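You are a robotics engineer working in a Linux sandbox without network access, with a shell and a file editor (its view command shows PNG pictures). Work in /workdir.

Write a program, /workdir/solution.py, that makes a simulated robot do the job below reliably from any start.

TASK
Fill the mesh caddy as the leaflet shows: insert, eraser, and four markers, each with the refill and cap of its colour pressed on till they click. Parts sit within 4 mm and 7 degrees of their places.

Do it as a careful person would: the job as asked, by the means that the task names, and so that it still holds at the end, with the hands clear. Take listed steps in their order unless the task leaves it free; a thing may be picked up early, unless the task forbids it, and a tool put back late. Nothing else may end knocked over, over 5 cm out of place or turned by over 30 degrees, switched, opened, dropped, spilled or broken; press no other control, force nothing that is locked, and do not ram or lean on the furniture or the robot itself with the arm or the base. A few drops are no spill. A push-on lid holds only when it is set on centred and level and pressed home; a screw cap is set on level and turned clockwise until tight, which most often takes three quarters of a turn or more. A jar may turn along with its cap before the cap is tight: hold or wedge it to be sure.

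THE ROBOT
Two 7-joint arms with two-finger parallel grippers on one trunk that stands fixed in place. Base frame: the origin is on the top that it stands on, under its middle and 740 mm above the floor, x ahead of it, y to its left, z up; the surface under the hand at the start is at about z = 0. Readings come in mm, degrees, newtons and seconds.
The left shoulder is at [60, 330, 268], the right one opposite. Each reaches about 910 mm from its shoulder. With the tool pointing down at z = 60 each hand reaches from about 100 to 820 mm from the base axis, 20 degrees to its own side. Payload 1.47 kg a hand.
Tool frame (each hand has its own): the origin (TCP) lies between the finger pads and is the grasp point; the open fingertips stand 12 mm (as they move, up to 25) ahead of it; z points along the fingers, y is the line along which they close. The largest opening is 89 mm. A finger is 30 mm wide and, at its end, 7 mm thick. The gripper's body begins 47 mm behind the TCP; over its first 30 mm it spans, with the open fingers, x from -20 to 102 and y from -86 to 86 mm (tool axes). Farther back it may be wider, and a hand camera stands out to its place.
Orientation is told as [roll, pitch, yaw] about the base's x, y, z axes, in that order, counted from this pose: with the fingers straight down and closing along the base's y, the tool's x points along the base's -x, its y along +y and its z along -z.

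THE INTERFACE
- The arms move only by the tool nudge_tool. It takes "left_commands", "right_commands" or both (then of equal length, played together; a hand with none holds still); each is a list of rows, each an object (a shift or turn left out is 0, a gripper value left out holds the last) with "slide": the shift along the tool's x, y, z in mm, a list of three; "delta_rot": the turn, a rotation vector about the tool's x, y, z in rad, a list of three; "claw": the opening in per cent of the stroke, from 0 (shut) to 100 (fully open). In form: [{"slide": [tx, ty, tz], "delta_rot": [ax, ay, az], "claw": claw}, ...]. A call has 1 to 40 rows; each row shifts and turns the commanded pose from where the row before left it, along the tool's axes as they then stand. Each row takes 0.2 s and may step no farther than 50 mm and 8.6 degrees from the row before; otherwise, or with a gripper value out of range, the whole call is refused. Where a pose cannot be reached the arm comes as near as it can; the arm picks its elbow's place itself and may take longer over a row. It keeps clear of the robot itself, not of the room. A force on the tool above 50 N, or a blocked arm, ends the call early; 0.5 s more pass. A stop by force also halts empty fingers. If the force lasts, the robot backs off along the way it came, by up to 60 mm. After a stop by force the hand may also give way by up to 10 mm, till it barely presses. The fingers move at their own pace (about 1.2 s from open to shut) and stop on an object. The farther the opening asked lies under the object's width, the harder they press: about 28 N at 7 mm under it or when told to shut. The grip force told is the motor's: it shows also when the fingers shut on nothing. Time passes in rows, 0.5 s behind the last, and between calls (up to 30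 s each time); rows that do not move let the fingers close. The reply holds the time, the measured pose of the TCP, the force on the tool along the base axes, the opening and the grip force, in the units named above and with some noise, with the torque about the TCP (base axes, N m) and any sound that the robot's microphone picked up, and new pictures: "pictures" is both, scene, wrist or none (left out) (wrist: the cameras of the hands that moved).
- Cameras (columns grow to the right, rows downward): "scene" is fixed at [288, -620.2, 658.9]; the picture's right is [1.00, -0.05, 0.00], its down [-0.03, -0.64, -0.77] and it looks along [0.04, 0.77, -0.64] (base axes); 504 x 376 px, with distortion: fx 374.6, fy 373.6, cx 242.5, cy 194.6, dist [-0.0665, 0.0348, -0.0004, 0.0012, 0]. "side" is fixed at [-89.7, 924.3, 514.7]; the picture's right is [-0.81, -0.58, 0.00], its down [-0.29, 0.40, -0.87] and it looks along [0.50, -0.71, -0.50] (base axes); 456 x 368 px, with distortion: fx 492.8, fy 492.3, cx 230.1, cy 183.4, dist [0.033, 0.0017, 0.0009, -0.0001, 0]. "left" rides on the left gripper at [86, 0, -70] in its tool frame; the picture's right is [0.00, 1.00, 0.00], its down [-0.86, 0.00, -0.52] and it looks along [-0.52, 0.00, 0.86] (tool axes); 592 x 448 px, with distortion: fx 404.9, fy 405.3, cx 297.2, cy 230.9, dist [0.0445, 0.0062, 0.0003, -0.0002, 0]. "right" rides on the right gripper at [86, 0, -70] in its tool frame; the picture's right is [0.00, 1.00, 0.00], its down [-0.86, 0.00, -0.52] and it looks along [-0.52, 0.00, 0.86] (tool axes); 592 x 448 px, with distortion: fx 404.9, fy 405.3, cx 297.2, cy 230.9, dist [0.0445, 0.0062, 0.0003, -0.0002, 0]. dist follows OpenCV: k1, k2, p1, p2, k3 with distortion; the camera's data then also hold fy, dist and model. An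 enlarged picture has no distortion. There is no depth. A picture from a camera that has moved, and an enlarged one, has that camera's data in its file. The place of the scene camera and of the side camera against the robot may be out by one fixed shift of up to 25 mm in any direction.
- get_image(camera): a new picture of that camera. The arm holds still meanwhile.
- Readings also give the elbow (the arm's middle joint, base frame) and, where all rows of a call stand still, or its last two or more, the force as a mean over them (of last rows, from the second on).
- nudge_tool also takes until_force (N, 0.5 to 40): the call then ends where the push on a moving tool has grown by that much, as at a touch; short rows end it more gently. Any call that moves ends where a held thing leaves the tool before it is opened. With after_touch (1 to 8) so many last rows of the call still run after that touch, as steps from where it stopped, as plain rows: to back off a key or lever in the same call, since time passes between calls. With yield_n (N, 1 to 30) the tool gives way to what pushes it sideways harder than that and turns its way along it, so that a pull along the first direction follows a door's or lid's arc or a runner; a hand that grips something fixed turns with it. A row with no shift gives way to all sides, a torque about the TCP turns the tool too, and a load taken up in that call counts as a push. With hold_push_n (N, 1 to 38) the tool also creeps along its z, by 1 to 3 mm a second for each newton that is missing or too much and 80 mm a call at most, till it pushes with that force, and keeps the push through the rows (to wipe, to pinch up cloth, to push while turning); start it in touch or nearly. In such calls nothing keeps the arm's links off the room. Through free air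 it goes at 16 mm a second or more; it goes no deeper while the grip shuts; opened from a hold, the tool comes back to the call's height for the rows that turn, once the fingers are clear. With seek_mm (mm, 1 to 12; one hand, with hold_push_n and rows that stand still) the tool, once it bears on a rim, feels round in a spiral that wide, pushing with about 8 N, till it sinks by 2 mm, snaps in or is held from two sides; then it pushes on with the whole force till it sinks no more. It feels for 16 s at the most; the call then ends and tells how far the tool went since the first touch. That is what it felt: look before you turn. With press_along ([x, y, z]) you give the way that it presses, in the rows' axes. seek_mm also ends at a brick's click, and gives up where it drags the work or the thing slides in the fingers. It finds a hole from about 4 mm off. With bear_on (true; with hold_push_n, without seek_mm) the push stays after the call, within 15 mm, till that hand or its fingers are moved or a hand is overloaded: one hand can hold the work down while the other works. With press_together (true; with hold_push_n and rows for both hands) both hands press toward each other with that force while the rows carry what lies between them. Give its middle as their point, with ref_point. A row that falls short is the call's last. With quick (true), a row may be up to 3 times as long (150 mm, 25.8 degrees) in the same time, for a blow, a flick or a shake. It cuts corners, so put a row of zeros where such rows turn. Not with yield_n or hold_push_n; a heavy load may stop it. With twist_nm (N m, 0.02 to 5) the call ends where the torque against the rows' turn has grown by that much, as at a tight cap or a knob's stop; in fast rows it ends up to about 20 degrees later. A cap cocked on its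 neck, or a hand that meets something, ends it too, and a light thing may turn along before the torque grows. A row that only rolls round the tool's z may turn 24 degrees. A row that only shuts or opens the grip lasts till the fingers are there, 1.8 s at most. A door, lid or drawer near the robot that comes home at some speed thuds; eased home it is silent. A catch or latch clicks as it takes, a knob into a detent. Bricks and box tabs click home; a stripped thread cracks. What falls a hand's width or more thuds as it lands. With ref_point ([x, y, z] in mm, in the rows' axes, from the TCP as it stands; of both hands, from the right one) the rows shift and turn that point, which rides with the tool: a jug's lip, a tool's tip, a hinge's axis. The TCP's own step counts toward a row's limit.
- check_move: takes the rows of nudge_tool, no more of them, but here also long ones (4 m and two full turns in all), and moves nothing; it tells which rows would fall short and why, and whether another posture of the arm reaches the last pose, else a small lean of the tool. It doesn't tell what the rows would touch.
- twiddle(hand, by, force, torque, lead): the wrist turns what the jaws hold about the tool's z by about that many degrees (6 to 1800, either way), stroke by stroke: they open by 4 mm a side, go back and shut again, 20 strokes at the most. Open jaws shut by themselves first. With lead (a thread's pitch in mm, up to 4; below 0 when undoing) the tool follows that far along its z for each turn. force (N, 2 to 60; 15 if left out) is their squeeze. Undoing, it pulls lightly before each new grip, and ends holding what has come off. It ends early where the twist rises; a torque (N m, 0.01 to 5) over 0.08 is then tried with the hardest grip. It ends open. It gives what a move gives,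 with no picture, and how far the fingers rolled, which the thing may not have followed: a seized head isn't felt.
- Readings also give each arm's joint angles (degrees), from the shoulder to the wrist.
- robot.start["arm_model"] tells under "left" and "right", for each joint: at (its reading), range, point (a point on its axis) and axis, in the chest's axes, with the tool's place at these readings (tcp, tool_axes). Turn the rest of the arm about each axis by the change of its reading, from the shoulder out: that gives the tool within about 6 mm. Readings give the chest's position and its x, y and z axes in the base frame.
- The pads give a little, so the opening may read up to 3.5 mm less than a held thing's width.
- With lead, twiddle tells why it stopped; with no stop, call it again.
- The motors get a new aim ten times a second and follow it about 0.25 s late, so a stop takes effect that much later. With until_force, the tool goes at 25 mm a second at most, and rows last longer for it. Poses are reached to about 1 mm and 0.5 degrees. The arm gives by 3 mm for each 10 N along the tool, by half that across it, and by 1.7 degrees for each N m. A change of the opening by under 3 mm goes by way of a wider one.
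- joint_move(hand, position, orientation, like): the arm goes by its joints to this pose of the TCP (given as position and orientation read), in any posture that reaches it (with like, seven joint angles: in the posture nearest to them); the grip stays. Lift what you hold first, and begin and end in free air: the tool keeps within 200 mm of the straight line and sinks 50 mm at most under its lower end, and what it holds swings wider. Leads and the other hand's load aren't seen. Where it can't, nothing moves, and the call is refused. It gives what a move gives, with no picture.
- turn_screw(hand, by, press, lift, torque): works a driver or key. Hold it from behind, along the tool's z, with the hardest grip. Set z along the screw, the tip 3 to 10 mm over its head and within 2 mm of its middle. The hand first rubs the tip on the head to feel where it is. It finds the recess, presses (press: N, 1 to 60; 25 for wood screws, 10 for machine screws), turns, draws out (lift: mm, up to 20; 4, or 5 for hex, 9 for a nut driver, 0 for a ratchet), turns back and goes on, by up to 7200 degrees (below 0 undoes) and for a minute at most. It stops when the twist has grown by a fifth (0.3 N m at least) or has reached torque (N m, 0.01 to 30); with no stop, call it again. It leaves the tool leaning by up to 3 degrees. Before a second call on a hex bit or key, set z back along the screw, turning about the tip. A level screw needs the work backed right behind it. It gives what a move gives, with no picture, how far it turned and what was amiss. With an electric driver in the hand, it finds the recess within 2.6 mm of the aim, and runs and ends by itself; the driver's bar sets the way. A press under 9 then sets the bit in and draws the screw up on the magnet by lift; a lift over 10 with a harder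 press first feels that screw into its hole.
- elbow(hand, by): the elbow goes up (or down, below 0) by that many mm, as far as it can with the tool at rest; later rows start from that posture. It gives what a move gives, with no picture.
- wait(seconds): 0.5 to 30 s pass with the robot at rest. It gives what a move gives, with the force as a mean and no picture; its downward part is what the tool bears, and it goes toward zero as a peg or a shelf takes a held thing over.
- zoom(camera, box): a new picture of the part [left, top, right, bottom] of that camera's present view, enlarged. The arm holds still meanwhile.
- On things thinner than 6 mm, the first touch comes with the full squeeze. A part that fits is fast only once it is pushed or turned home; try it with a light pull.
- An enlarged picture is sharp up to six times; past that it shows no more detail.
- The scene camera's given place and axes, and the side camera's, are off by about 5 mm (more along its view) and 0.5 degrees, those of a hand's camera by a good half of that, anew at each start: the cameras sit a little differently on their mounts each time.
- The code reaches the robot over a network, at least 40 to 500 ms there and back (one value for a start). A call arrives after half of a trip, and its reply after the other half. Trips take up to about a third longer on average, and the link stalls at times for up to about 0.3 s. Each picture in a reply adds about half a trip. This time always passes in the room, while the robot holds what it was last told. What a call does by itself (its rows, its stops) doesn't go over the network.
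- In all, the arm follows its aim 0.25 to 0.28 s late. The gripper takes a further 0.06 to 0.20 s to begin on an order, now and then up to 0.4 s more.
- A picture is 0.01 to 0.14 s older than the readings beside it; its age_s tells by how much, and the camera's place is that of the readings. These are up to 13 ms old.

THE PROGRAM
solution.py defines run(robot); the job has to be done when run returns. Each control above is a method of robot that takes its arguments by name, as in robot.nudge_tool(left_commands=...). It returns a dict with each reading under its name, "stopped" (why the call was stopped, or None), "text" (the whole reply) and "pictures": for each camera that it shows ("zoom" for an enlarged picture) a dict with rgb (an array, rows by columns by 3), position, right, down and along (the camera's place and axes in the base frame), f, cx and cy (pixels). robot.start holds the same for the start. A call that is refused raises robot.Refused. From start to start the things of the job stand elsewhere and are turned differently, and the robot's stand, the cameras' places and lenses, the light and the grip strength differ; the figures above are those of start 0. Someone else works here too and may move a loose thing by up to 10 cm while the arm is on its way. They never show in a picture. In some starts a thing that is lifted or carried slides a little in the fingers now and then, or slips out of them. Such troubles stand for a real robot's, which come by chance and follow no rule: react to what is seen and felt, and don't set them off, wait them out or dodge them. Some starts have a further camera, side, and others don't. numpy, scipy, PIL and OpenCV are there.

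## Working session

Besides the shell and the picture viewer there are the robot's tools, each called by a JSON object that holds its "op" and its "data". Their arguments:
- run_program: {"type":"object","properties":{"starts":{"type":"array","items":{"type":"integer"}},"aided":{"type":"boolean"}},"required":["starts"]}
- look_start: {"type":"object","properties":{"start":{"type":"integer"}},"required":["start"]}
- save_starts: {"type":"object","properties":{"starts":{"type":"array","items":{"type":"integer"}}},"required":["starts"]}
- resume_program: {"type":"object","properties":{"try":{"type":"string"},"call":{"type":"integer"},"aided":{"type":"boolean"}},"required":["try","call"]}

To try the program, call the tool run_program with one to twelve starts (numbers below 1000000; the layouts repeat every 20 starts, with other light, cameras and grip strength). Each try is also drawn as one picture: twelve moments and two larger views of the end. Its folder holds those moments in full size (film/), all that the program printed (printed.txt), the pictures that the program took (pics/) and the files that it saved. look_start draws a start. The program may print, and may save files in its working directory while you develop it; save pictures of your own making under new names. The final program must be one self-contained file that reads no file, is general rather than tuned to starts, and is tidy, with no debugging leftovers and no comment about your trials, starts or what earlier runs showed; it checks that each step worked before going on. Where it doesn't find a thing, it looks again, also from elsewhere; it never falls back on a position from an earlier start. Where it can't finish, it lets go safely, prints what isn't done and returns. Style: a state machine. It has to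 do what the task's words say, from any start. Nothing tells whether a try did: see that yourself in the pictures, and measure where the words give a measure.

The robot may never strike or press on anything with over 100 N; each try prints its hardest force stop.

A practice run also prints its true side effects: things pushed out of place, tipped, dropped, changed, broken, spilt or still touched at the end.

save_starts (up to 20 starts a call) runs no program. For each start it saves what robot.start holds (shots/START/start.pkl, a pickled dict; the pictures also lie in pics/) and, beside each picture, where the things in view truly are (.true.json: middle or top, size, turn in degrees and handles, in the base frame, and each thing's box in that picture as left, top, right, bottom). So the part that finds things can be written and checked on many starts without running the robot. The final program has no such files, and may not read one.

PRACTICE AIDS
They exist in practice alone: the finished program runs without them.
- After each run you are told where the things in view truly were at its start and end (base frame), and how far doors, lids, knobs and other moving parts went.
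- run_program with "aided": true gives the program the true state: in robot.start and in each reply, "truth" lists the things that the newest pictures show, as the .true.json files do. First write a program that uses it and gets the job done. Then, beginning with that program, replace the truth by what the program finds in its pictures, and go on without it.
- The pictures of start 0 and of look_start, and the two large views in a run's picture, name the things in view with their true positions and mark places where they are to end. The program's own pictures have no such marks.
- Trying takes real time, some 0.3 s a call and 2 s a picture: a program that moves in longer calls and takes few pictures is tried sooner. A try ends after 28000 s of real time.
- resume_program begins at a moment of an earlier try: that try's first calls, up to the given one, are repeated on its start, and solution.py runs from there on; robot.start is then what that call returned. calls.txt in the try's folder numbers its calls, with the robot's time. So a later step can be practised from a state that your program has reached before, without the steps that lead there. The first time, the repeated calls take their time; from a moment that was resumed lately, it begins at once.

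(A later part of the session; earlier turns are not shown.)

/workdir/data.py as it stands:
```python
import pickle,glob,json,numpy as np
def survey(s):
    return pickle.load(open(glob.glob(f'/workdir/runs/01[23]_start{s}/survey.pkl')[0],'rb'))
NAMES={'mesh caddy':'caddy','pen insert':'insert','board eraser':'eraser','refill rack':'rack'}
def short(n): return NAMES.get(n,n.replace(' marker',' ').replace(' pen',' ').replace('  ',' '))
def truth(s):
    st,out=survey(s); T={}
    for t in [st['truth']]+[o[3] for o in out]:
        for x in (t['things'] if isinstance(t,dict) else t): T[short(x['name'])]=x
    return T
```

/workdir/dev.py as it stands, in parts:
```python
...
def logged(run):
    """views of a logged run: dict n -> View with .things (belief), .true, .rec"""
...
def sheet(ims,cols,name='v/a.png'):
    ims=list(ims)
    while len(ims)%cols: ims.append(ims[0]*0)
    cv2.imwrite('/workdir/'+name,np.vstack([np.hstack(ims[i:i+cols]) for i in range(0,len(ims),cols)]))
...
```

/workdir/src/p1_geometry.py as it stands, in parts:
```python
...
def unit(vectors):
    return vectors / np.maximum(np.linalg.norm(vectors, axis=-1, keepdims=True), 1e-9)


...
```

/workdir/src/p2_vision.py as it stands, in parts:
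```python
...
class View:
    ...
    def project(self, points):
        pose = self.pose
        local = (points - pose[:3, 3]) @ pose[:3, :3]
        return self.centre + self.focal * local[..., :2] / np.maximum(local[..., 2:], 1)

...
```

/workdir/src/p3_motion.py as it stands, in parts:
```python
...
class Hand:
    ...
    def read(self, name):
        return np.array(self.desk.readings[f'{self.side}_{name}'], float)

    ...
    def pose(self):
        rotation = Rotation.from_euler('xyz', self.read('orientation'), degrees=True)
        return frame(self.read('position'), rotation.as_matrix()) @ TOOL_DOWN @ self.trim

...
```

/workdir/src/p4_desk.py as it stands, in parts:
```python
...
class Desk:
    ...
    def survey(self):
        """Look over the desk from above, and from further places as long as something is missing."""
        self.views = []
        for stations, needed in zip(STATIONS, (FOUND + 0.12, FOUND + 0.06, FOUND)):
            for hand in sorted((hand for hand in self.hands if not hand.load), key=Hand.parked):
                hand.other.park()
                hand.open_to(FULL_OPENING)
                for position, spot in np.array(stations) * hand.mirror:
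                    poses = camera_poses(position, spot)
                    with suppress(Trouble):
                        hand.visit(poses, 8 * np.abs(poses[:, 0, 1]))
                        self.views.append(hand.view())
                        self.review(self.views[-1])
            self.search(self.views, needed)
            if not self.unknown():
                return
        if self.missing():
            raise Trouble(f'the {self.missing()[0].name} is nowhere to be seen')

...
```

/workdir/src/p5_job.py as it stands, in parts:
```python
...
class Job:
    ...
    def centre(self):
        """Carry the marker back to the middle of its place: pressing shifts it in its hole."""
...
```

View /workdir/runs/028_start17017/film.png

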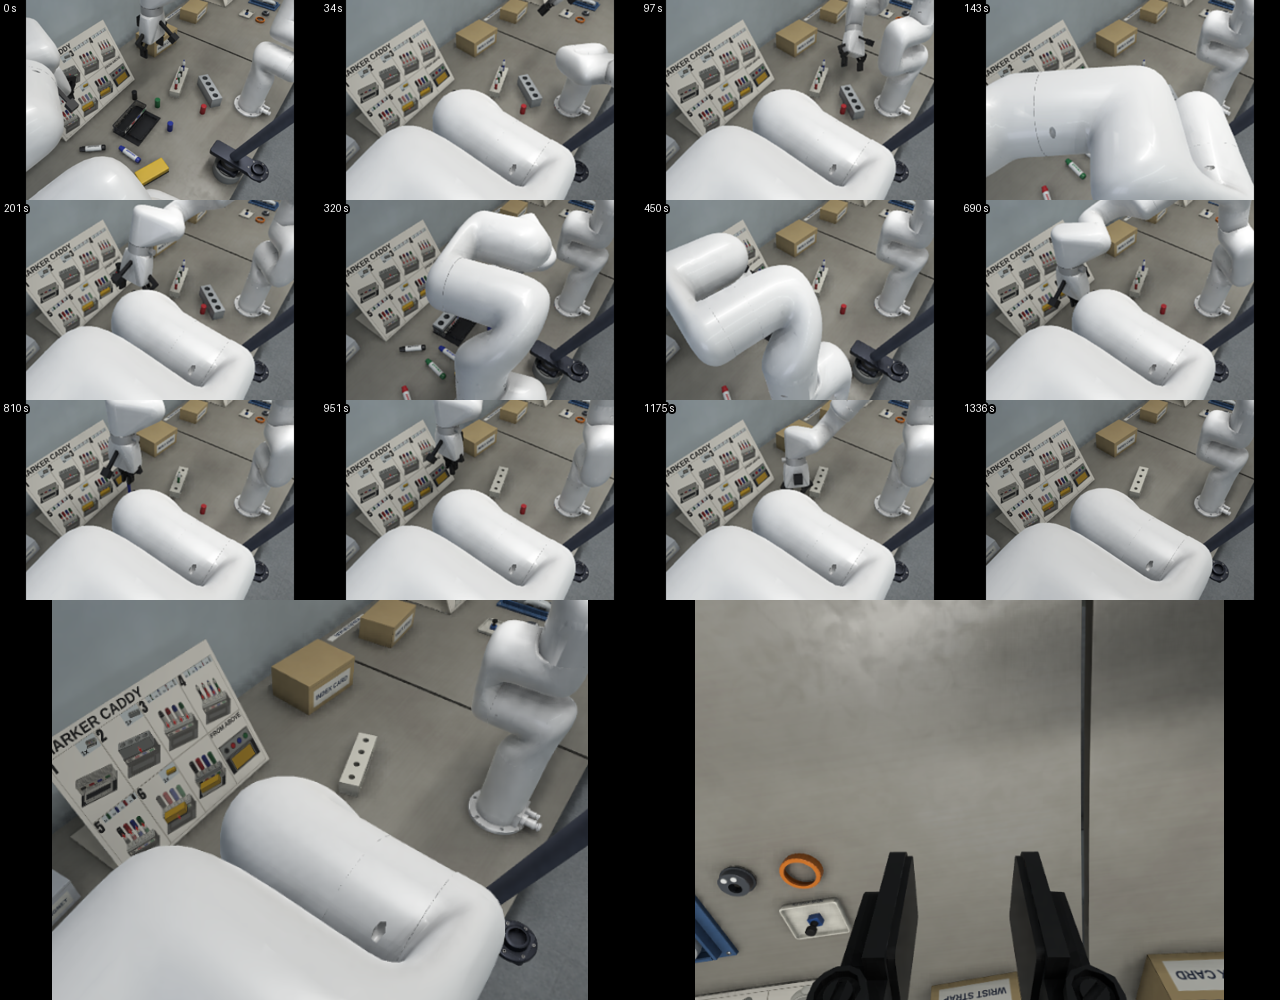

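```bash
cd /workdir && cat dev.py src/x_log.py src/x_snap.py t13.py mkresume.py; ls runs | grep 027; ls runs/027_start105
```

```text
import sys,time,pickle; sys.path.insert(0,'/workdir')
from data import *
import cv2
for _f in ('p1_geometry','p2_vision','p3_motion','p4_desk','p5_job'): exec(compile(open(f'/workdir/src/{_f}.py').read(),f'/workdir/src/{_f}.py','exec'))
class FH:
    def __init__(s,side): s.side=side; s.mount=np.eye(4); s.opening=88.8; s.calibrated=False; s.load=None
def load_views(s):
    st,out=survey(s); H={k:FH(k) for k in ('left','right')}
    return [View(o[2],H[o[0]]) for o in out],H,st
def true_thing(n,t):
    kind=n.split()[-1]; col={'caddy':'black','insert':'black','eraser':'yellow','rack':'white','leaflet':'white'}.get(kind,n.split()[0])
    th=Thing(kind,col); c=np.array(t['centre'])
    if kind=='leaflet':
        th.pose=frame([c[0],c[1],0])@turn(Z,t['yaw'])@frame([0,-96.5,6])@turn(X,LT); return th
    R=turn(Z,t['yaw'])@turn(X,t['tilt'])
    th.pose=frame(c)@R@frame(-th.middle); return th
def draw(view,things,others=(),k=2):
    im=cv2.resize(np.clip(view.rgb[...,::-1]*140,0,255).astype(np.uint8),None,fx=k,fy=k,interpolation=cv2.INTER_CUBIC)
    al=[t for t in list(things)+list(others) if t.pose is not None]
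    for t in things:
        if t.pose is None: continue
        o=view.outline(t,[x for x in al if x is not t])
        if len(o.points)==0: continue
        px=view.project(apply(t.pose,o.points)); e,f=view.edges(t,o,3)
        for p,q,ff in zip(px,e,f):
            ok=ff and np.linalg.norm(p-q)<1.5
            cv2.circle(im,tuple(((p+.5)*k*16-8).astype(int)),12,(0,255,0) if ok else (0,0,255),-1,cv2.LINE_AA,4)
    for pc in view.fingers.pieces:
        h=cv2.convexHull((view.project(apply(view.fingers.pose,pc.vertices))*k).astype(np.int32)); cv2.polylines(im,[h],True,(255,255,0),1)
    return im
COLS=[Thing('column',pose=frame([60,y,0]),pieces=[drum(66,[(0,0),(15,0)]),drum(48,[(15,0),(268,0)])]) for y in (330,-330)]
LT=60
def crop(view,th,others,px=300,k=None):
    p=view.project(apply(th.pose,th.vertices)); c=(p.min(0)+p.max(0))/2; r=np.ptp(p,axis=0).max()/2+12
    k=px/(2*r); im=draw(view,[th],others,k=k)
    return cv2.getRectSubPix(im,(px,px),tuple(map(float,(c+.5)*k)))
import glob
KIND=lambda n:(n.split()[-1],{'caddy':'black','insert':'black','eraser':'yellow','rack':'white','leaflet':'white'}.get(n,n.split()[0]))
def logged(run):
    """views of a logged run: dict n -> View with .things (belief), .true, .rec"""
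    out={}
    for r in pickle.load(open(glob.glob(f'/workdir/runs/{run}/views.pkl')[0],'rb')):
        h=FH(r['side']); h.mount=r['mount']; h.opening=r['opening']; h.calibrated=not np.allclose(h.mount,np.eye(4))
        if r['load']: h.load=Thing(*KIND(r['load'])); h.hold=r['hold']
        P=r['reported']; rgb=cv2.imdecode(r['png'],1)
        v=View(dict(position=P[:3,3],right=P[:3,0],down=P[:3,1],along=P[:3,2],f=r['focal'],cx=r['centre'][0],cy=r['centre'][1],rgb=rgb),h)
        v.rgb=rgb.astype(np.float32)/120; v.rec=r
        v.things={n:Thing(*KIND(n),p) for n,p in r['things'].items()}
        v.true={n:true_thing(n,t) for n,t in r['truth'].items() if 'box' not in n}
        out[r['n']]=v
    return out
def sheet(ims,cols,name='v/a.png'):
    ims=list(ims)
    while len(ims)%cols: ims.append(ims[0]*0)
    cv2.imwrite('/workdir/'+name,np.vstack([np.hstack(ims[i:i+cols]) for i in range(0,len(ims),cols)]))
exec(open('/workdir/src/x_snap.py').read())
class FR:
    class Refused(Exception): pass
def snap_job(run,call,state=None):
    start,snaps,_=pickle.load(open(glob.glob(f'/workdir/runs/{run}/snaps.pkl')[0],'rb'))
    snap=[s for s in snaps if s['call']==call and state in (None,s['state'])][0]
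    r=FR(); r.start={**start,**snap['readings']}; job=Job(r); _restore(job,snap); return job


# ---- dev logging (never in the final file)
import sys, time, pickle, traceback
_moves = []; _snaps = []; _RESUME = None
def _plain(r): return {k: v for k, v in r.items() if k not in ('pictures', 'text', 'truth', 'arm_model')}
_L = open('log.txt', 'w'); _truth = {}; _views = []; _T0 = time.time()
_NAMES = {'mesh caddy': 'caddy', 'pen insert': 'insert', 'board eraser': 'eraser', 'refill rack': 'rack'}
def _short(n): return _NAMES.get(n, n.replace(' marker', ' ').replace(' pen', ' ').replace('  ', ' '))
def log(*a): print(*a, file=_L, flush=True)
def _r(v, n=1): return str(np.round(np.asarray(v, float), n).tolist()).replace(' ', '')
def _err(th):
    t = _truth.get(th.name)
    if t is None or th.pose is None: return ''
    e = th.centre - t['centre']
    if th.kind in ROUND: extra = f"tilt {angle_between(th.axis, Z):.1f}/{t['tilt']}"
    else: extra = f"yaw {(np.degrees(np.arctan2(th.pose[1,0], th.pose[0,0])) - t['yaw'] + 90) % 180 - 90:.1f} tilt {t['tilt']}"
    return f'ERR{_r(e)} {extra}'
class _Robot:
    def __init__(s, robot): s._r = robot; s.n = 0; s.start = robot.start; s.Refused = robot.Refused; s.pic = 0; s.last = robot.start
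    def __getattr__(s, name):
        def f(**k):
            before = s.last
            try: r = getattr(s._r, name)(**k)
            except s.Refused as e:
                log('    REFUSED', name, str(e)[:60], _r(k.get('position', 0), 0), _r(k.get('like', 0), 0))
                if name == 'joint_move': _moves.append((s.n, k, _plain(before), None))
                raise
            s.n += 1
            if 'left_position' in r: s.last = r
            if name == 'joint_move':
                _moves.append((s.n, k, _plain(before), _plain(r))); q = np.array(r[k['hand'] + '_joint angles']); way = np.abs(q - before[k['hand'] + '_joint angles']).max()
                if np.abs(q - k['like']).max() > 12 or r['clock'] - before['clock'] > 3 + way / 25: log(f"    #{s.n} ODD joint_move {r['clock'] - before['clock']:.1f}s from {_r(before[k['hand'] + '_joint angles'], 0)} like {_r(k['like'], 0)} got {_r(q, 0)}")
            if name == 'zoom':
                _truth.clear(); _truth.update({_short(t['name']): t for t in r.get('truth') or []}); s.pic += 1
            if r.get('stopped') or r.get('heard'): log(f'    #{s.n} {name} t={r.get("clock")} stopped={str(r.get("stopped"))[:110]} heard={r.get("heard")}')
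            if 'would fall short' in r['text'] or 'out of reach' in r['text']: log('    TEXT', r['text'][-300:].replace('\n', ' '))
            return r
        return f
def _wrap(cls, name, after):
    f = getattr(cls, name)
    def g(self, *a, **k):
        r = f(self, *a, **k); after(self, r, *a, **k); return r
    setattr(cls, name, g)
def _save(hand, view, *a):
    d = hand.desk
    _views.append(dict(n=d.robot.pic, call=d.robot.n, side=hand.side, reported=view.reported, mount=hand.mount, opening=hand.opening, focal=view.focal, centre=view.centre,
                       hold=hand.hold if hand.load else None, load=hand.load and hand.load.name, things={t.name: t.pose for t in d.known()}, truth=dict(_truth),
                       png=cv2.imencode('.png', np.clip(view.rgb * 120, 0, 255).astype(np.uint8))[1]))
_wrap(Hand, 'view', _save)
_wrap(Desk, 'refine', lambda s, m, th, v, sp, *a: log(f'    v{s.robot.pic} refine {th.name} [{m:.2f},{v[-1].outline(th, s.scenery(th)).share if th.pose is not None else 0:.2f}] {_r(th.centre) if th.pose is not None else None} {_err(th)}'))
_f = Desk.refine_hold
def _rh(s, view):
    h0 = view.hand.hold; e0 = _err(view.load); p0 = view.load.pose; _f(s, view); r = np.linalg.norm(apply(view.load.pose - p0, view.load.vertices), axis=1).max()
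    log(f'    v{s.robot.pic} hold {r:.2f} change {_r(untwist(view.hand.hold @ inverse(h0))[[0, 2, 4]])} before {e0} after {_err(view.load)}' + (' SLID' if r > 3 else ''))
Desk.refine_hold = _rh
_wrap(Desk, 'calibrate', lambda s, r, h: log(f'    mount {h.side} {_r(untwist(h.mount), 2)} {_err(s.insert)}'))
_wrap(Desk, 'search', lambda s, r, v, n: log('    search', len(v), 'unknown', [t.name for t in s.unknown()]))
_wrap(Desk, 'review', lambda s, r, v: r and log(f'    v{s.robot.pic} gone', [t.name for t in r]))
_wrap(Hand, 'settle', lambda s, r, p, *a: log(f'    settle {_r((apply(s.aim, p) - apply(s.pose, p))[0])}'))
_put = Desk.put
def _lp(s, th, pose):
    if pose is not None and th.pose is not None and th not in s.seats and sys._getframe(1).f_code.co_name == 'review':
        e0 = _err(th); _put(s, th, pose); log(f'    v{s.robot.pic} review moved {th.name} {e0} -> {_err(th)}')
    else: _put(s, th, pose)
Desk.put = _lp
def _state(name):
    f = getattr(Job, name)
    def g(self):
        h = self.hand; d = self.desk
        info = f"{self.step.part.name} {h.side} w={h.opening} F={_r(h.read('ft_force'))}" if h else ''
        if name in ('lower', 'press', 'release') and h.load: info += f' over={self.height_over_seat():.1f} misses={self.misses}'
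        if name in ('lift', 'align') and h.load: a = h.hold[:3, 2]; info += f' lean={np.degrees(np.arctan2(a[0], -a[2])):.0f}'
        log(f"#{d.robot.n} t={d.readings['clock']} r={time.time() - _T0:.0f} {name} {info}")
        with suppress(ValueError): _snaps.append(_snapshot(self, name))
        try: return f(self)
        except Trouble as e: log('  TROUBLE', e); raise
    setattr(Job, name, g)
for _n in ('survey', 'choose', 'calibrate', 'approach', 'examine', 'measure', 'put_down', 'grip', 'lift', 'carry', 'align', 'lower', 'press', 'centre', 'release', 'inspect', 'revisit', 'recover', 'finish', 'give_up'):
    if hasattr(Job, _n): _state(_n)
def run(robot):
    r = _Robot(robot)
    try:
        if _RESUME:
            import base64, zlib
            start, snap = pickle.loads(zlib.decompress(base64.b64decode(_RESUME)))
            r.start = {**robot.start, **snap['readings'], **start, 'pictures': {k: {'rgb': np.zeros(v)} for k, v in start['shapes'].items()}}; r.n = snap['call']; r.last = r.start
            job = Job(r); _restore(job, snap); job.begin = getattr(job, snap['state']); job.run()
        else: Job(r).run()
    except Exception: log(traceback.format_exc()); print('CRASH', traceback.format_exc()[-400:])
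    pickle.dump(_views, open('views.pkl', 'wb'))
    start = {k: r.start[k] for k in ('arm_model', 'chest position', 'chest axes')}; start['shapes'] = {k: v['rgb'].shape for k, v in r.start['pictures'].items()}
    pickle.dump((start, _snaps, _moves), open('snaps.pkl', 'wb'))


# ---- dev snapshots (never in the final file)
def angle_between(a, b): return np.degrees(np.arccos(np.clip(unit(a) @ unit(b), -1, 1)))
def _enc(v, d):
    if isinstance(v, Thing): return ('T', d.things.index(v))
    if isinstance(v, Hand): return ('H', d.hands.index(v))
    if isinstance(v, tuple) and hasattr(v, '_fields'): return ('N', type(v).__name__, [_enc(x, d) for x in v])
    if isinstance(v, dict): return ('D', [(_enc(a, d), _enc(b, d)) for a, b in v.items()])
    if isinstance(v, (list, tuple, set)): return ('L', type(v).__name__, [_enc(x, d) for x in v])
    if isinstance(v, np.ndarray): return ('A', v.tolist())
    return ('V', v.item() if isinstance(v, np.generic) else v)
def _dec(v, d):
    k = v[0]
    if k == 'T': return d.things[v[1]]
    if k == 'H': return d.hands[v[1]]
    if k == 'N': return globals()[v[1]](*[_dec(x, d) for x in v[2]])
    if k == 'D': return {_dec(a, d): _dec(b, d) for a, b in v[1]}
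    if k == 'L': return {'list': list, 'tuple': tuple, 'set': set}[v[1]](_dec(x, d) for x in v[2])
    return np.array(v[1]) if k == 'A' else v[1]
def _snapshot(job, state):
    d = job.desk; pick = lambda o, skip: {k: _enc(v, d) for k, v in vars(o).items() if k not in skip and not callable(v)}
    return dict(state=state, call=d.robot.n, readings={k: v for k, v in d.readings.items() if k not in ('pictures', 'text', 'truth', 'arm_model')},
                job=pick(job, ('desk', 'stages')), desk=pick(d, ('robot', 'readings', 'views')), poses=[_enc(t.pose, d) for t in d.things],
                hands=[pick(h, ('desk', 'arm', 'random')) for h in d.hands])
def _restore(job, snap):
    d = job.desk
    for o, part in ((job, snap['job']), (d, snap['desk']), *zip(d.hands, snap['hands'])):
        for k, v in part.items(): setattr(o, k, _dec(v, d))
    for t, p in zip(d.things, snap['poses']): t.pose = _dec(p, d)
    d.readings = {**d.readings, **snap['readings']}
"""t13.py PART(0|1): search from scratch on the first survey round of all logged runs"""
exec(open('/workdir/dev.py').read())
runs=[d.split('/')[-1] for r in sys.argv[2:] for d in sorted(glob.glob(f'/workdir/runs/{r}_start*'))][int(sys.argv[1])::2]
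tot=0; Q=[]; _find=find
def find(t,*a):
    p,q=_find(t,*a); Q.append((round(float(q),2),t.name,run_)); return p,q
for run_ in runs:
    V=logged(run_); L=open(f'/workdir/runs/{run_}/log.txt').read(); n=int(L.split('search ')[1].split()[0]); views=[V[k] for k in range(1,n+1)]
    start,snaps,_=pickle.load(open(f'/workdir/runs/{run_}/snaps.pkl','rb')); r=FR(); r.start={**start,**snaps[0]['readings']}; d=Desk(r)
    T={}
    for v in views: T.update(v.true)
    t0=time.time(); d.search(views,FOUND); tot+=time.time()-t0
    bad=[]
    for t in d.things:
        if t.pose is None: bad.append(t.name+(' MISSING' if t.name in T else ' unseen'))
        elif t.name in T and t.kind!='leaflet' and (np.linalg.norm(t.centre-T[t.name].centre)>12 or (t.kind=='barrel' and angle_between(t.axis,T[t.name].axis)>20)): bad.append(f'{t.name} WRONG {np.linalg.norm(t.centre-T[t.name].centre):.0f}')
    if bad: print(run_,bad,flush=True)
print(sorted(Q)[:14]); print(len(runs),'runs',round(tot/len(runs),1),'s each')
"""mkresume.py RUN CALL [state]: build solution.py that goes on from that snapshot"""
import sys,pickle,base64,zlib,subprocess
start,snaps,_=pickle.load(open(f'/workdir/runs/{sys.argv[1]}/snaps.pkl','rb'))
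snap=[s for s in snaps if s['call']==int(sys.argv[2]) and (len(sys.argv)<4 or s['state']==sys.argv[3])][0]
subprocess.run(['/workdir/build.sh','src/x_snap.py','src/x_log.py',*sys.argv[4:]])
open('/workdir/solution.py','a').write(f"_RESUME = {base64.b64encode(zlib.compress(pickle.dumps((start,snap),2))).decode()!r}\n")
print('resumes',snap['state'],'at',snap['call'])
027_start100
027_start101
027_start103
027_start104
027_start105
027_start107
027_start108
027_start109
027_start112
027_start114
027_start117
027_start119
028_start21027
calls.txt
film
film.png
log.txt
pics
printed.txt
snaps.pkl
solution.py
views.pkl
```

```bash
cd /workdir && cat mock.py; cat t18.py; ls -t v | head -5
```

```text
"""mock.py LAYOUT [event ...]: kinematic stand-in for the robot, to find Python errors and logic loops.
event = state:part:what[:n]  what = movepart|movecaddy|moverack|drop|dropin|slide|vanish ; fires at the n-th entry"""
exec(open('/workdir/dev.py').read())
PAINT={'black':(25,25,28),'red':(190,30,35),'green':(30,120,60),'blue':(35,45,170),'yellow':(225,185,40),'white':(235,235,235)}
class Mock:
    class Refused(Exception): pass
    def __init__(m,s):
        st,_=survey(s); T=truth(s); m.rng=np.random.default_rng(s); m.clock=0
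        r=FR(); r.start=st; m.job=Job(r); m.d=m.job.desk
        for t in m.d.things: t.pose=true_thing(t.name,T[t.name]).pose
        m.steps={x.part:x for g in m.job.stages for x in g}
        m.H={h.side:h for h in m.d.hands}; m.q={k:h.posture for k,h in m.H.items()}
        m.cmd={k:h.arm.forward(m.q[k][None])[0][0] for k,h in m.H.items()}; m.w={k:88.8 for k in m.H}; m.held={k:None for k in m.H}; m.clicked=set()
        m.start={**st,**m.reply()}; m.calls=0
    def reply(m,stopped=None,heard=None,text=''):
        r=dict(clock=m.clock,stopped=stopped,heard=heard,text=text); m.calls=getattr(m,'calls',0)+1
        for k,T in m.cmd.items():
            r.update({k+'_position':T[:3,3].tolist(),k+'_orientation':Rotation.from_matrix((T@TOOL_DOWN)[:3,:3]).as_euler('xyz',degrees=True).tolist(),
                      k+'_width':m.w[k],k+'_joint angles':m.q[k].tolist(),k+'_ft_force':[0,0,0]})
        return r
    def wait(m,seconds): return m.reply()
    def check_move(m,**k): return m.reply()
    def go(m,k,T,q):
        q,ok=m.H[k].arm.solve(T[None],np.array([q],float),12)
        if not ok[0]: return False
        m.q[k],m.cmd[k]=q[0],T
        if m.held[k]: m.held[k][0].pose=T@m.held[k][1]
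        return True
    def joint_move(m,hand,position,orientation,like):
        if not m.go(hand,frame(position,Rotation.from_euler('xyz',orientation,degrees=True).as_matrix())@TOOL_DOWN,like): raise m.Refused('no way')
        return m.reply()
    def off(m,t):
        x=m.steps[t]
        if x.base.pose is None: return np.array([99.,99,0])
        return (inverse(x.base.pose@x.seat)@t.pose)[:3,3]
    def fall(m,t,scatter=False):
        o=m.off(t); x=m.steps[t]
        if np.hypot(*o[:2])<5 and not scatter:
            high=t.kind in CLICKING and t not in m.clicked
            m.d.seat(t,x.base,x.seat@frame((6 if t.kind=='cap' else 1)*high*Z)); return
        R=resting_poses(t); ax=2 if t.kind in ROUND else 0; c=t.centre*[1,1,0]
        P=R[m.rng.integers(1,len(R))] if scatter else R[np.argmax(R[:,:3,ax]@t.pose[:3,ax])]
        for i in range(300):
            t.pose=frame(c-t.at(P).centre*[1,1,0]+m.rng.normal(0,i,3)*[1,1,0])@P
            sp=t.spheres(t.pose)
            if not scatter or clearance(m.d.scenery(t),sp[:,:3],sp[:,3])>15: break
    def nudge_tool(m,left_commands=None,right_commands=None,until_force=None):
        k='left' if left_commands else 'right'; heard=None
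        assert 1<=len(left_commands or right_commands)<=40
        for row in left_commands or right_commands:
            sl,ro=np.array(row.get('slide',[0,0,0.])),np.array(row.get('delta_rot',[0,0,0.]))
            assert np.linalg.norm(sl)<=50 and np.linalg.norm(ro)<0.15
            before=m.cmd[k]
            if not m.go(k,m.cmd[k]@twist(np.r_[sl,np.degrees(ro)]),m.q[k]): return m.reply(text='out of reach')
            down=m.cmd[k][2,3]<before[2,3]-1e-6
            if m.held[k]:
                t=m.held[k][0]; o=m.off(t); aligned=np.hypot(*o[:2])<(5 if t.kind=='eraser' else 2.5)
                if t.kind in CLICKING and aligned and o[2]<0.3 and t not in m.clicked and not until_force: m.clicked.add(t); heard='snap'
                pts=apply(t.pose,t.vertices[::3]); hit=pts[:,2].min()<0 or (aligned and o[2]<(1 if t.kind in CLICKING else 0))
                hit|=not aligned and any(x.distance(pts).min()<-1 for x in m.d.known(t) if x.kind!='rack')
                if hit and until_force and down: return m.reply(stopped='force')
            if 'claw' in row:
                w=row['claw']*.888
                if m.held[k] and w>m.w[k]: t=m.held[k][0]; m.held[k]=None; m.fall(t)
                elif not m.held[k] and w<m.w[k]:
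                    for t in reversed(sorted(m.steps,key=lambda t:(t.kind=='cap',t.kind=='refill',t.kind=='barrel'))):
                        W=HANDLING[t.kind].width
                        if t.pose is not None and w<W<m.w[k] and t.distance(apply(m.cmd[k],np.array([[x,0,fingertip(W)-z] for x in (-14,0,14) for z in (1,10,20)]))).min()<-3:
                            m.d.seats.pop(t,None); m.held[k]=(t,inverse(m.cmd[k])@t.pose); w=W; break
                if not m.held[k] or w==HANDLING[m.held[k][0].kind].width: m.w[k]=w
        return m.reply(heard=heard)
    def zoom(m,camera,box):
        k=592/(box[2]-box[0]); P=m.cmd[camera]@CAMERA_ON_TOOL; f=405*k
        img=np.full((448,592,3),135.); zb=np.full((448,592),np.inf)
        for t in (*m.d.known(),*m.d.scenery(None)[-4:],fingers(m.cmd[camera],m.w[camera])):
            for pc in t.pieces:
                L=apply(inverse(P)@t.pose,pc.vertices)
                if L[:,2].max()<5: continue
                px=L[:,:2]/np.maximum(L[:,2:],5)*f+[295.5,223.5]; a=np.clip(px.min(0)-2,0,[592,448]).astype(int); b=np.clip(px.max(0)+2,0,[592,448]).astype(int)
                if (b<=a).any(): continue
                v,u=np.mgrid[a[1]:b[1],a[0]:b[0]]; rays=unit(np.c_[(u.ravel()-295.5)/f,(v.ravel()-223.5)/f,np.ones(u.size)])@P[:3,:3].T
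                dep=pc.entry((P[:3,3]-t.pose[:3,3])@t.pose[:3,:3],rays@t.pose[:3,:3]).reshape(u.shape); near=dep<zb[v,u]
                hull=cv2.fillConvexPoly(np.zeros(u.shape,np.uint8),cv2.convexHull(((px-a)*16).astype(np.int32)),1,cv2.LINE_8,4)
                if L[:,2].min()>5: near&=hull>0
                col=PAINT.get(t.colour,(150,150,150)) if pc.tinted else {'insert':(150,155,165),'eraser':(30,30,30),'leaflet':(170,170,170),'rack':(160,160,160)}.get(t.kind,(215,215,215))
                zb[v[near],u[near]]=dep[near]; img[v[near],u[near]]=col
        img=cv2.GaussianBlur(img,(0,0),.6)+m.rng.normal(0,2,img.shape)
        return dict(text='',pictures=dict(zoom=dict(rgb=img.clip(0,255).astype(np.uint8),position=P[:3,3],right=P[:3,0],down=P[:3,1],along=P[:3,2],f=f,cx=295.5,cy=223.5)))
    def event(m,what,name):
        t=next(x for x in m.d.things if x.name==name); k=next((k for k in m.held if m.held[k]),None)
        if what.startswith('move'):
            t={'movecaddy':m.d.caddy,'moverack':m.d.rack}.get(what,t); p=t.pose
            group=[t]+[r for r in m.d.refills if t is m.d.rack and r not in m.d.seats and t.distance(r.point(0,0,5))<0]
            for i in range(500):
                M=frame(t.centre+m.rng.uniform(30,95)*heading(m.rng.uniform(0,360)))@turn(Z,m.rng.uniform(-25,25))@frame(-t.centre); sp=t.spheres(M@p)
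                if clearance([x for x in m.d.scenery(t) if x not in m.d.seats and x not in group],sp[:,:3],sp[:,3])>15: break
            for x in group: m.d.put(x,M@x.pose)
        elif k and what=='slide':
            pv=frame(10*Z); m.held[k]=(t,pv@twist([1,0,4,0,5,0])@inverse(pv)@m.held[k][1]); t.pose=m.cmd[k]@m.held[k][1]
        elif k:
            m.held[k]=None; m.w[k]=0.
            if what=='vanish': t.pose=None
            else: m.fall(t,what=='drop')
if __name__=='__main__':
    m=Mock(int(sys.argv[1])); events=[e.replace('-',' ').split(':') for e in sys.argv[2:]]; seen={}; trace=[]; t0=time.time()
    def wrap(name):
        f=getattr(Job,name)
        def g(self):
            part=self.step.part.name if self.step else ''; n=seen[name,part]=seen.get((name,part),0)+1
            for e in events:
                if e[0]==name and part.endswith(e[1]) and len(e)<5 and n==int((e+[1])[3]): m.event(e[2],part); print(' EVENT',e,part); e+=[1,1]
            if name in ('survey','revisit','put_down','give_up','measure'): print('  ',name,part,f'{time.time()-t0:.0f}s',flush=True)
            return f(self)
        setattr(Job,name,g)
    for n in 'survey choose calibrate approach examine measure put_down grip lift carry align lower press release inspect revisit recover give_up'.split(): wrap(n)
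    import faulthandler; faulthandler.dump_traceback_later(400,exit=True)
    run(m)
    print(sys.argv[1:],f'{time.time()-t0:.0f}s',m.calls,'calls; not seated:',[t.name for t in m.steps if t not in m.d.seats or (t.kind in CLICKING and t not in m.clicked)])
exec(open('/workdir/dev.py').read()); exec(open('/workdir/remix.py').read())
for s in map(int,sys.argv[1:]):
    st,out=survey(s%20); P=remix(s); r=FR(); r.start=st; job=Job(r); d=job.desk
    for t in d.things: t.pose=P[t.name]
    part=[c for c in d.caps if not c.upright][0]
    for stage in job.stages[:4]:
        for step in stage:
            if step.part is not part: d.seat(step.part,step.base,step.seat)
    step=job.steps[part]; pose=part.pose
    for h in d.hands: print(h.side,[len(job.plan_seating(h,step,inverse(g))) for c,g,t in grasps(part)])
    for aside in d.free_poses(part)[::2]:
        part.pose=aside; on=job.best_way(step); part.pose=pose
        print(s,part.at(aside).centre.round(),aside[:3,2].round(1),bool(on),bool(job.best_way(step,aside)))
a.png
m1.txt
m2.txt
m0.txt
o1.txt
```

```bash
cd /workdir && cat > t19.py <<'E'
exec(open('/workdir/dev.py').read())
CASES={100:'refill',101:'insert',103:'barrel',105:'insert',107:'insert',109:'barrel',112:'cap',117:'eraser',119:'barrel'}
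ims=[]
for s,k in CASES.items():
    L=open(f'runs/027_start{s}/log.txt').read().splitlines()
    tr=[l for l in L if 'TROUBLE' in l][-1]; name=tr.split('the ')[-1].replace(' is nowhere to be seen','').strip()
    V=logged(f'027_start{s}'); n=max(V); vs=[v for i,v in V.items() if i>n-18 and name in v.true]
    print(s,tr,len(vs),vs and {k:vs[-1].rec['truth'][name][k] for k in ('centre','yaw','tilt')}, list(vs[-1].rec['truth'][name]) if s==100 else '')
    vs.sort(key=lambda v:-unit(v.pose[:3,3]-v.true[name].centre)[2])
    for v in (vs[0],vs[len(vs)//2]):
        c=v.project(v.true[name].centre[None])[0]
        im=cv2.getRectSubPix(np.clip(v.rgb[...,::-1]*130,0,255).astype(np.uint8),(160,160),tuple(map(float,c)))
        im=cv2.resize(im,(256,256),interpolation=cv2.INTER_CUBIC); cv2.putText(im,str(s),(4,16),0,.6,(0,255,255),1); ims.append(im)
sheet(ims,6)
E
python3 t19.py
```

```text
100   TROUBLE the green refill is nowhere to be seen 18 {'centre': [404.0, 87.0, 44.0], 'yaw': 1.0, 'tilt': 38} ['name', 'centre', 'size', 'yaw', 'tilt', 'foot_top_z']
101   TROUBLE the views of the left camera do not agree 0 [] Traceback (most recent call last):
  File "/workdir/t19.py", line 10, in <module>
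    for v in (vs[0],vs[len(vs)//2]):
              ~~^^^
IndexError: list index out of range
```

View /workdir/v/a.png

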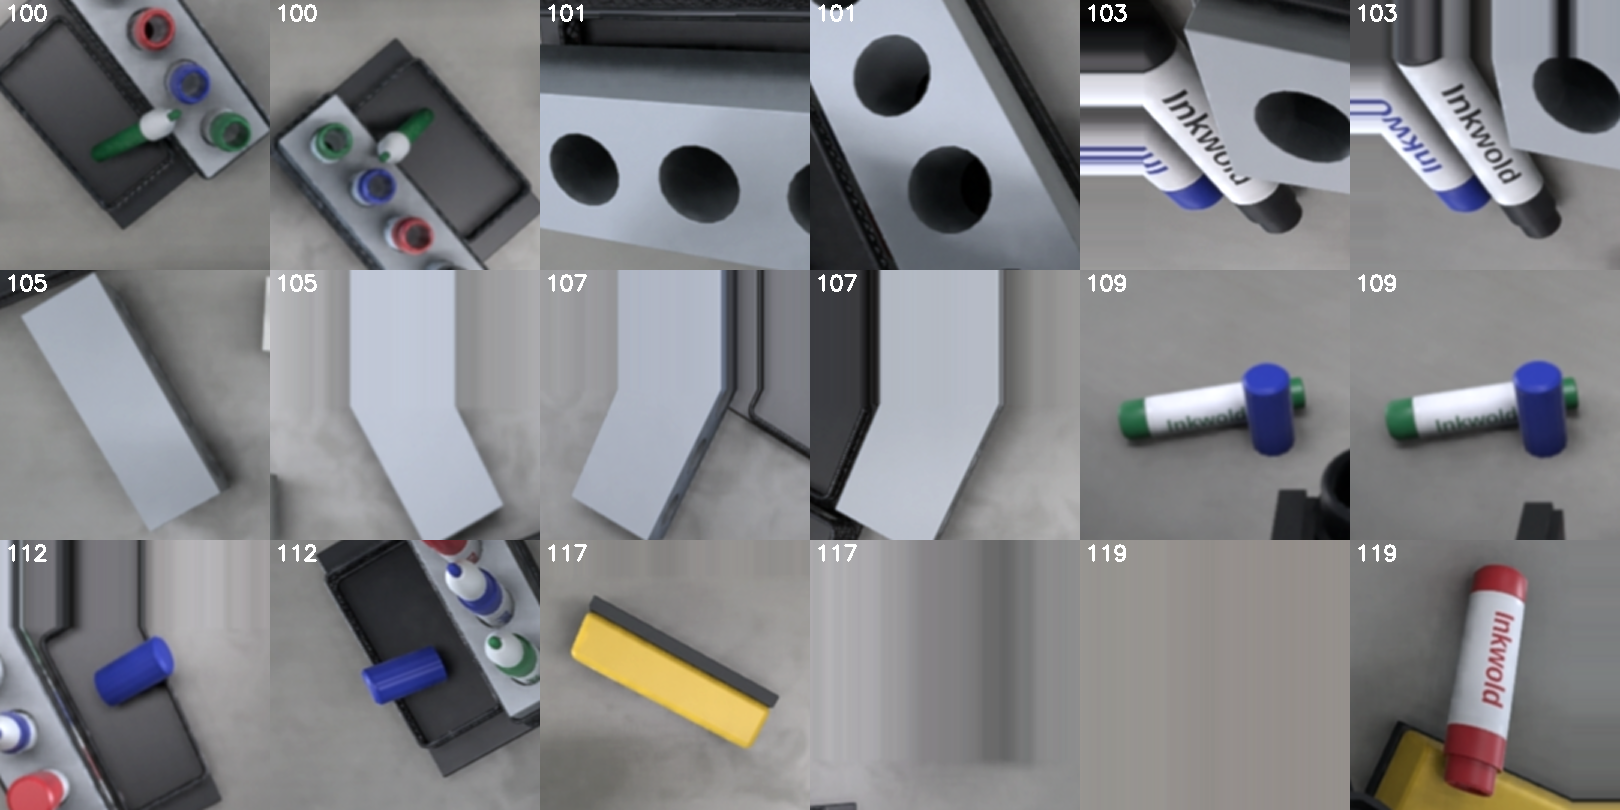

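```bash
cd /workdir
cp -r src src_028 && cat > t20.py <<'E'
exec(open('/workdir/dev.py').read())
def slate(rgb):
    r,g,b=np.moveaxis(rgb,-1,0); return (b-r)/(np.maximum(r,b)+0.1)
ims=[]
for run in sorted(glob.glob('runs/02[57]_start*/views.pkl'))[::2]:
    R=pickle.load(open(run,'rb'))[:6]; run=run.split('/')[1]
    r=[r for r in R if 'insert' in r['truth']][-1]
    rgb=cv2.imdecode(r['png'],1).astype(np.float32)/120; t=slate(cv2.GaussianBlur(rgb,(0,0),1))
    a=np.clip(rgb[...,::-1]*130,0,255).astype(np.uint8); b=cv2.applyColorMap(np.clip(t*1000+50,0,255).astype(np.uint8),cv2.COLORMAP_JET)
    ims+=[cv2.resize(x,(296,224),interpolation=cv2.INTER_AREA) for x in (a,b)]
sheet(ims,6)
E
python3 t20.py; grep -h "carry insert\|carry eraser" runs/025_start3[0-4]/log.txt | head
```

```text
#83 t=157.2 r=163 carry insert right w=46.0 F=[0.1,0.3,-0.5]
#772 t=1439.6 r=1405 carry eraser left w=49.8 F=[0.2,-0.3,-0.5]
#88 t=160.0 r=166 carry insert right w=46.3 F=[0.3,0.9,0.0]
#691 t=1220.4 r=1221 carry eraser left w=50.1 F=[-0.4,-0.1,-1.1]
#75 t=148.1 r=161 carry insert right w=46.1 F=[-0.7,0.2,-0.8]
#750 t=1395.0 r=1436 carry eraser left w=50.2 F=[-0.3,0.6,-1.0]
#150 t=276.5 r=280 carry insert right w=46.1 F=[-0.5,0.5,-1.6]
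#784 t=1389.0 r=1395 carry eraser left w=50.0 F=[0.7,-0.4,-0.5]
```

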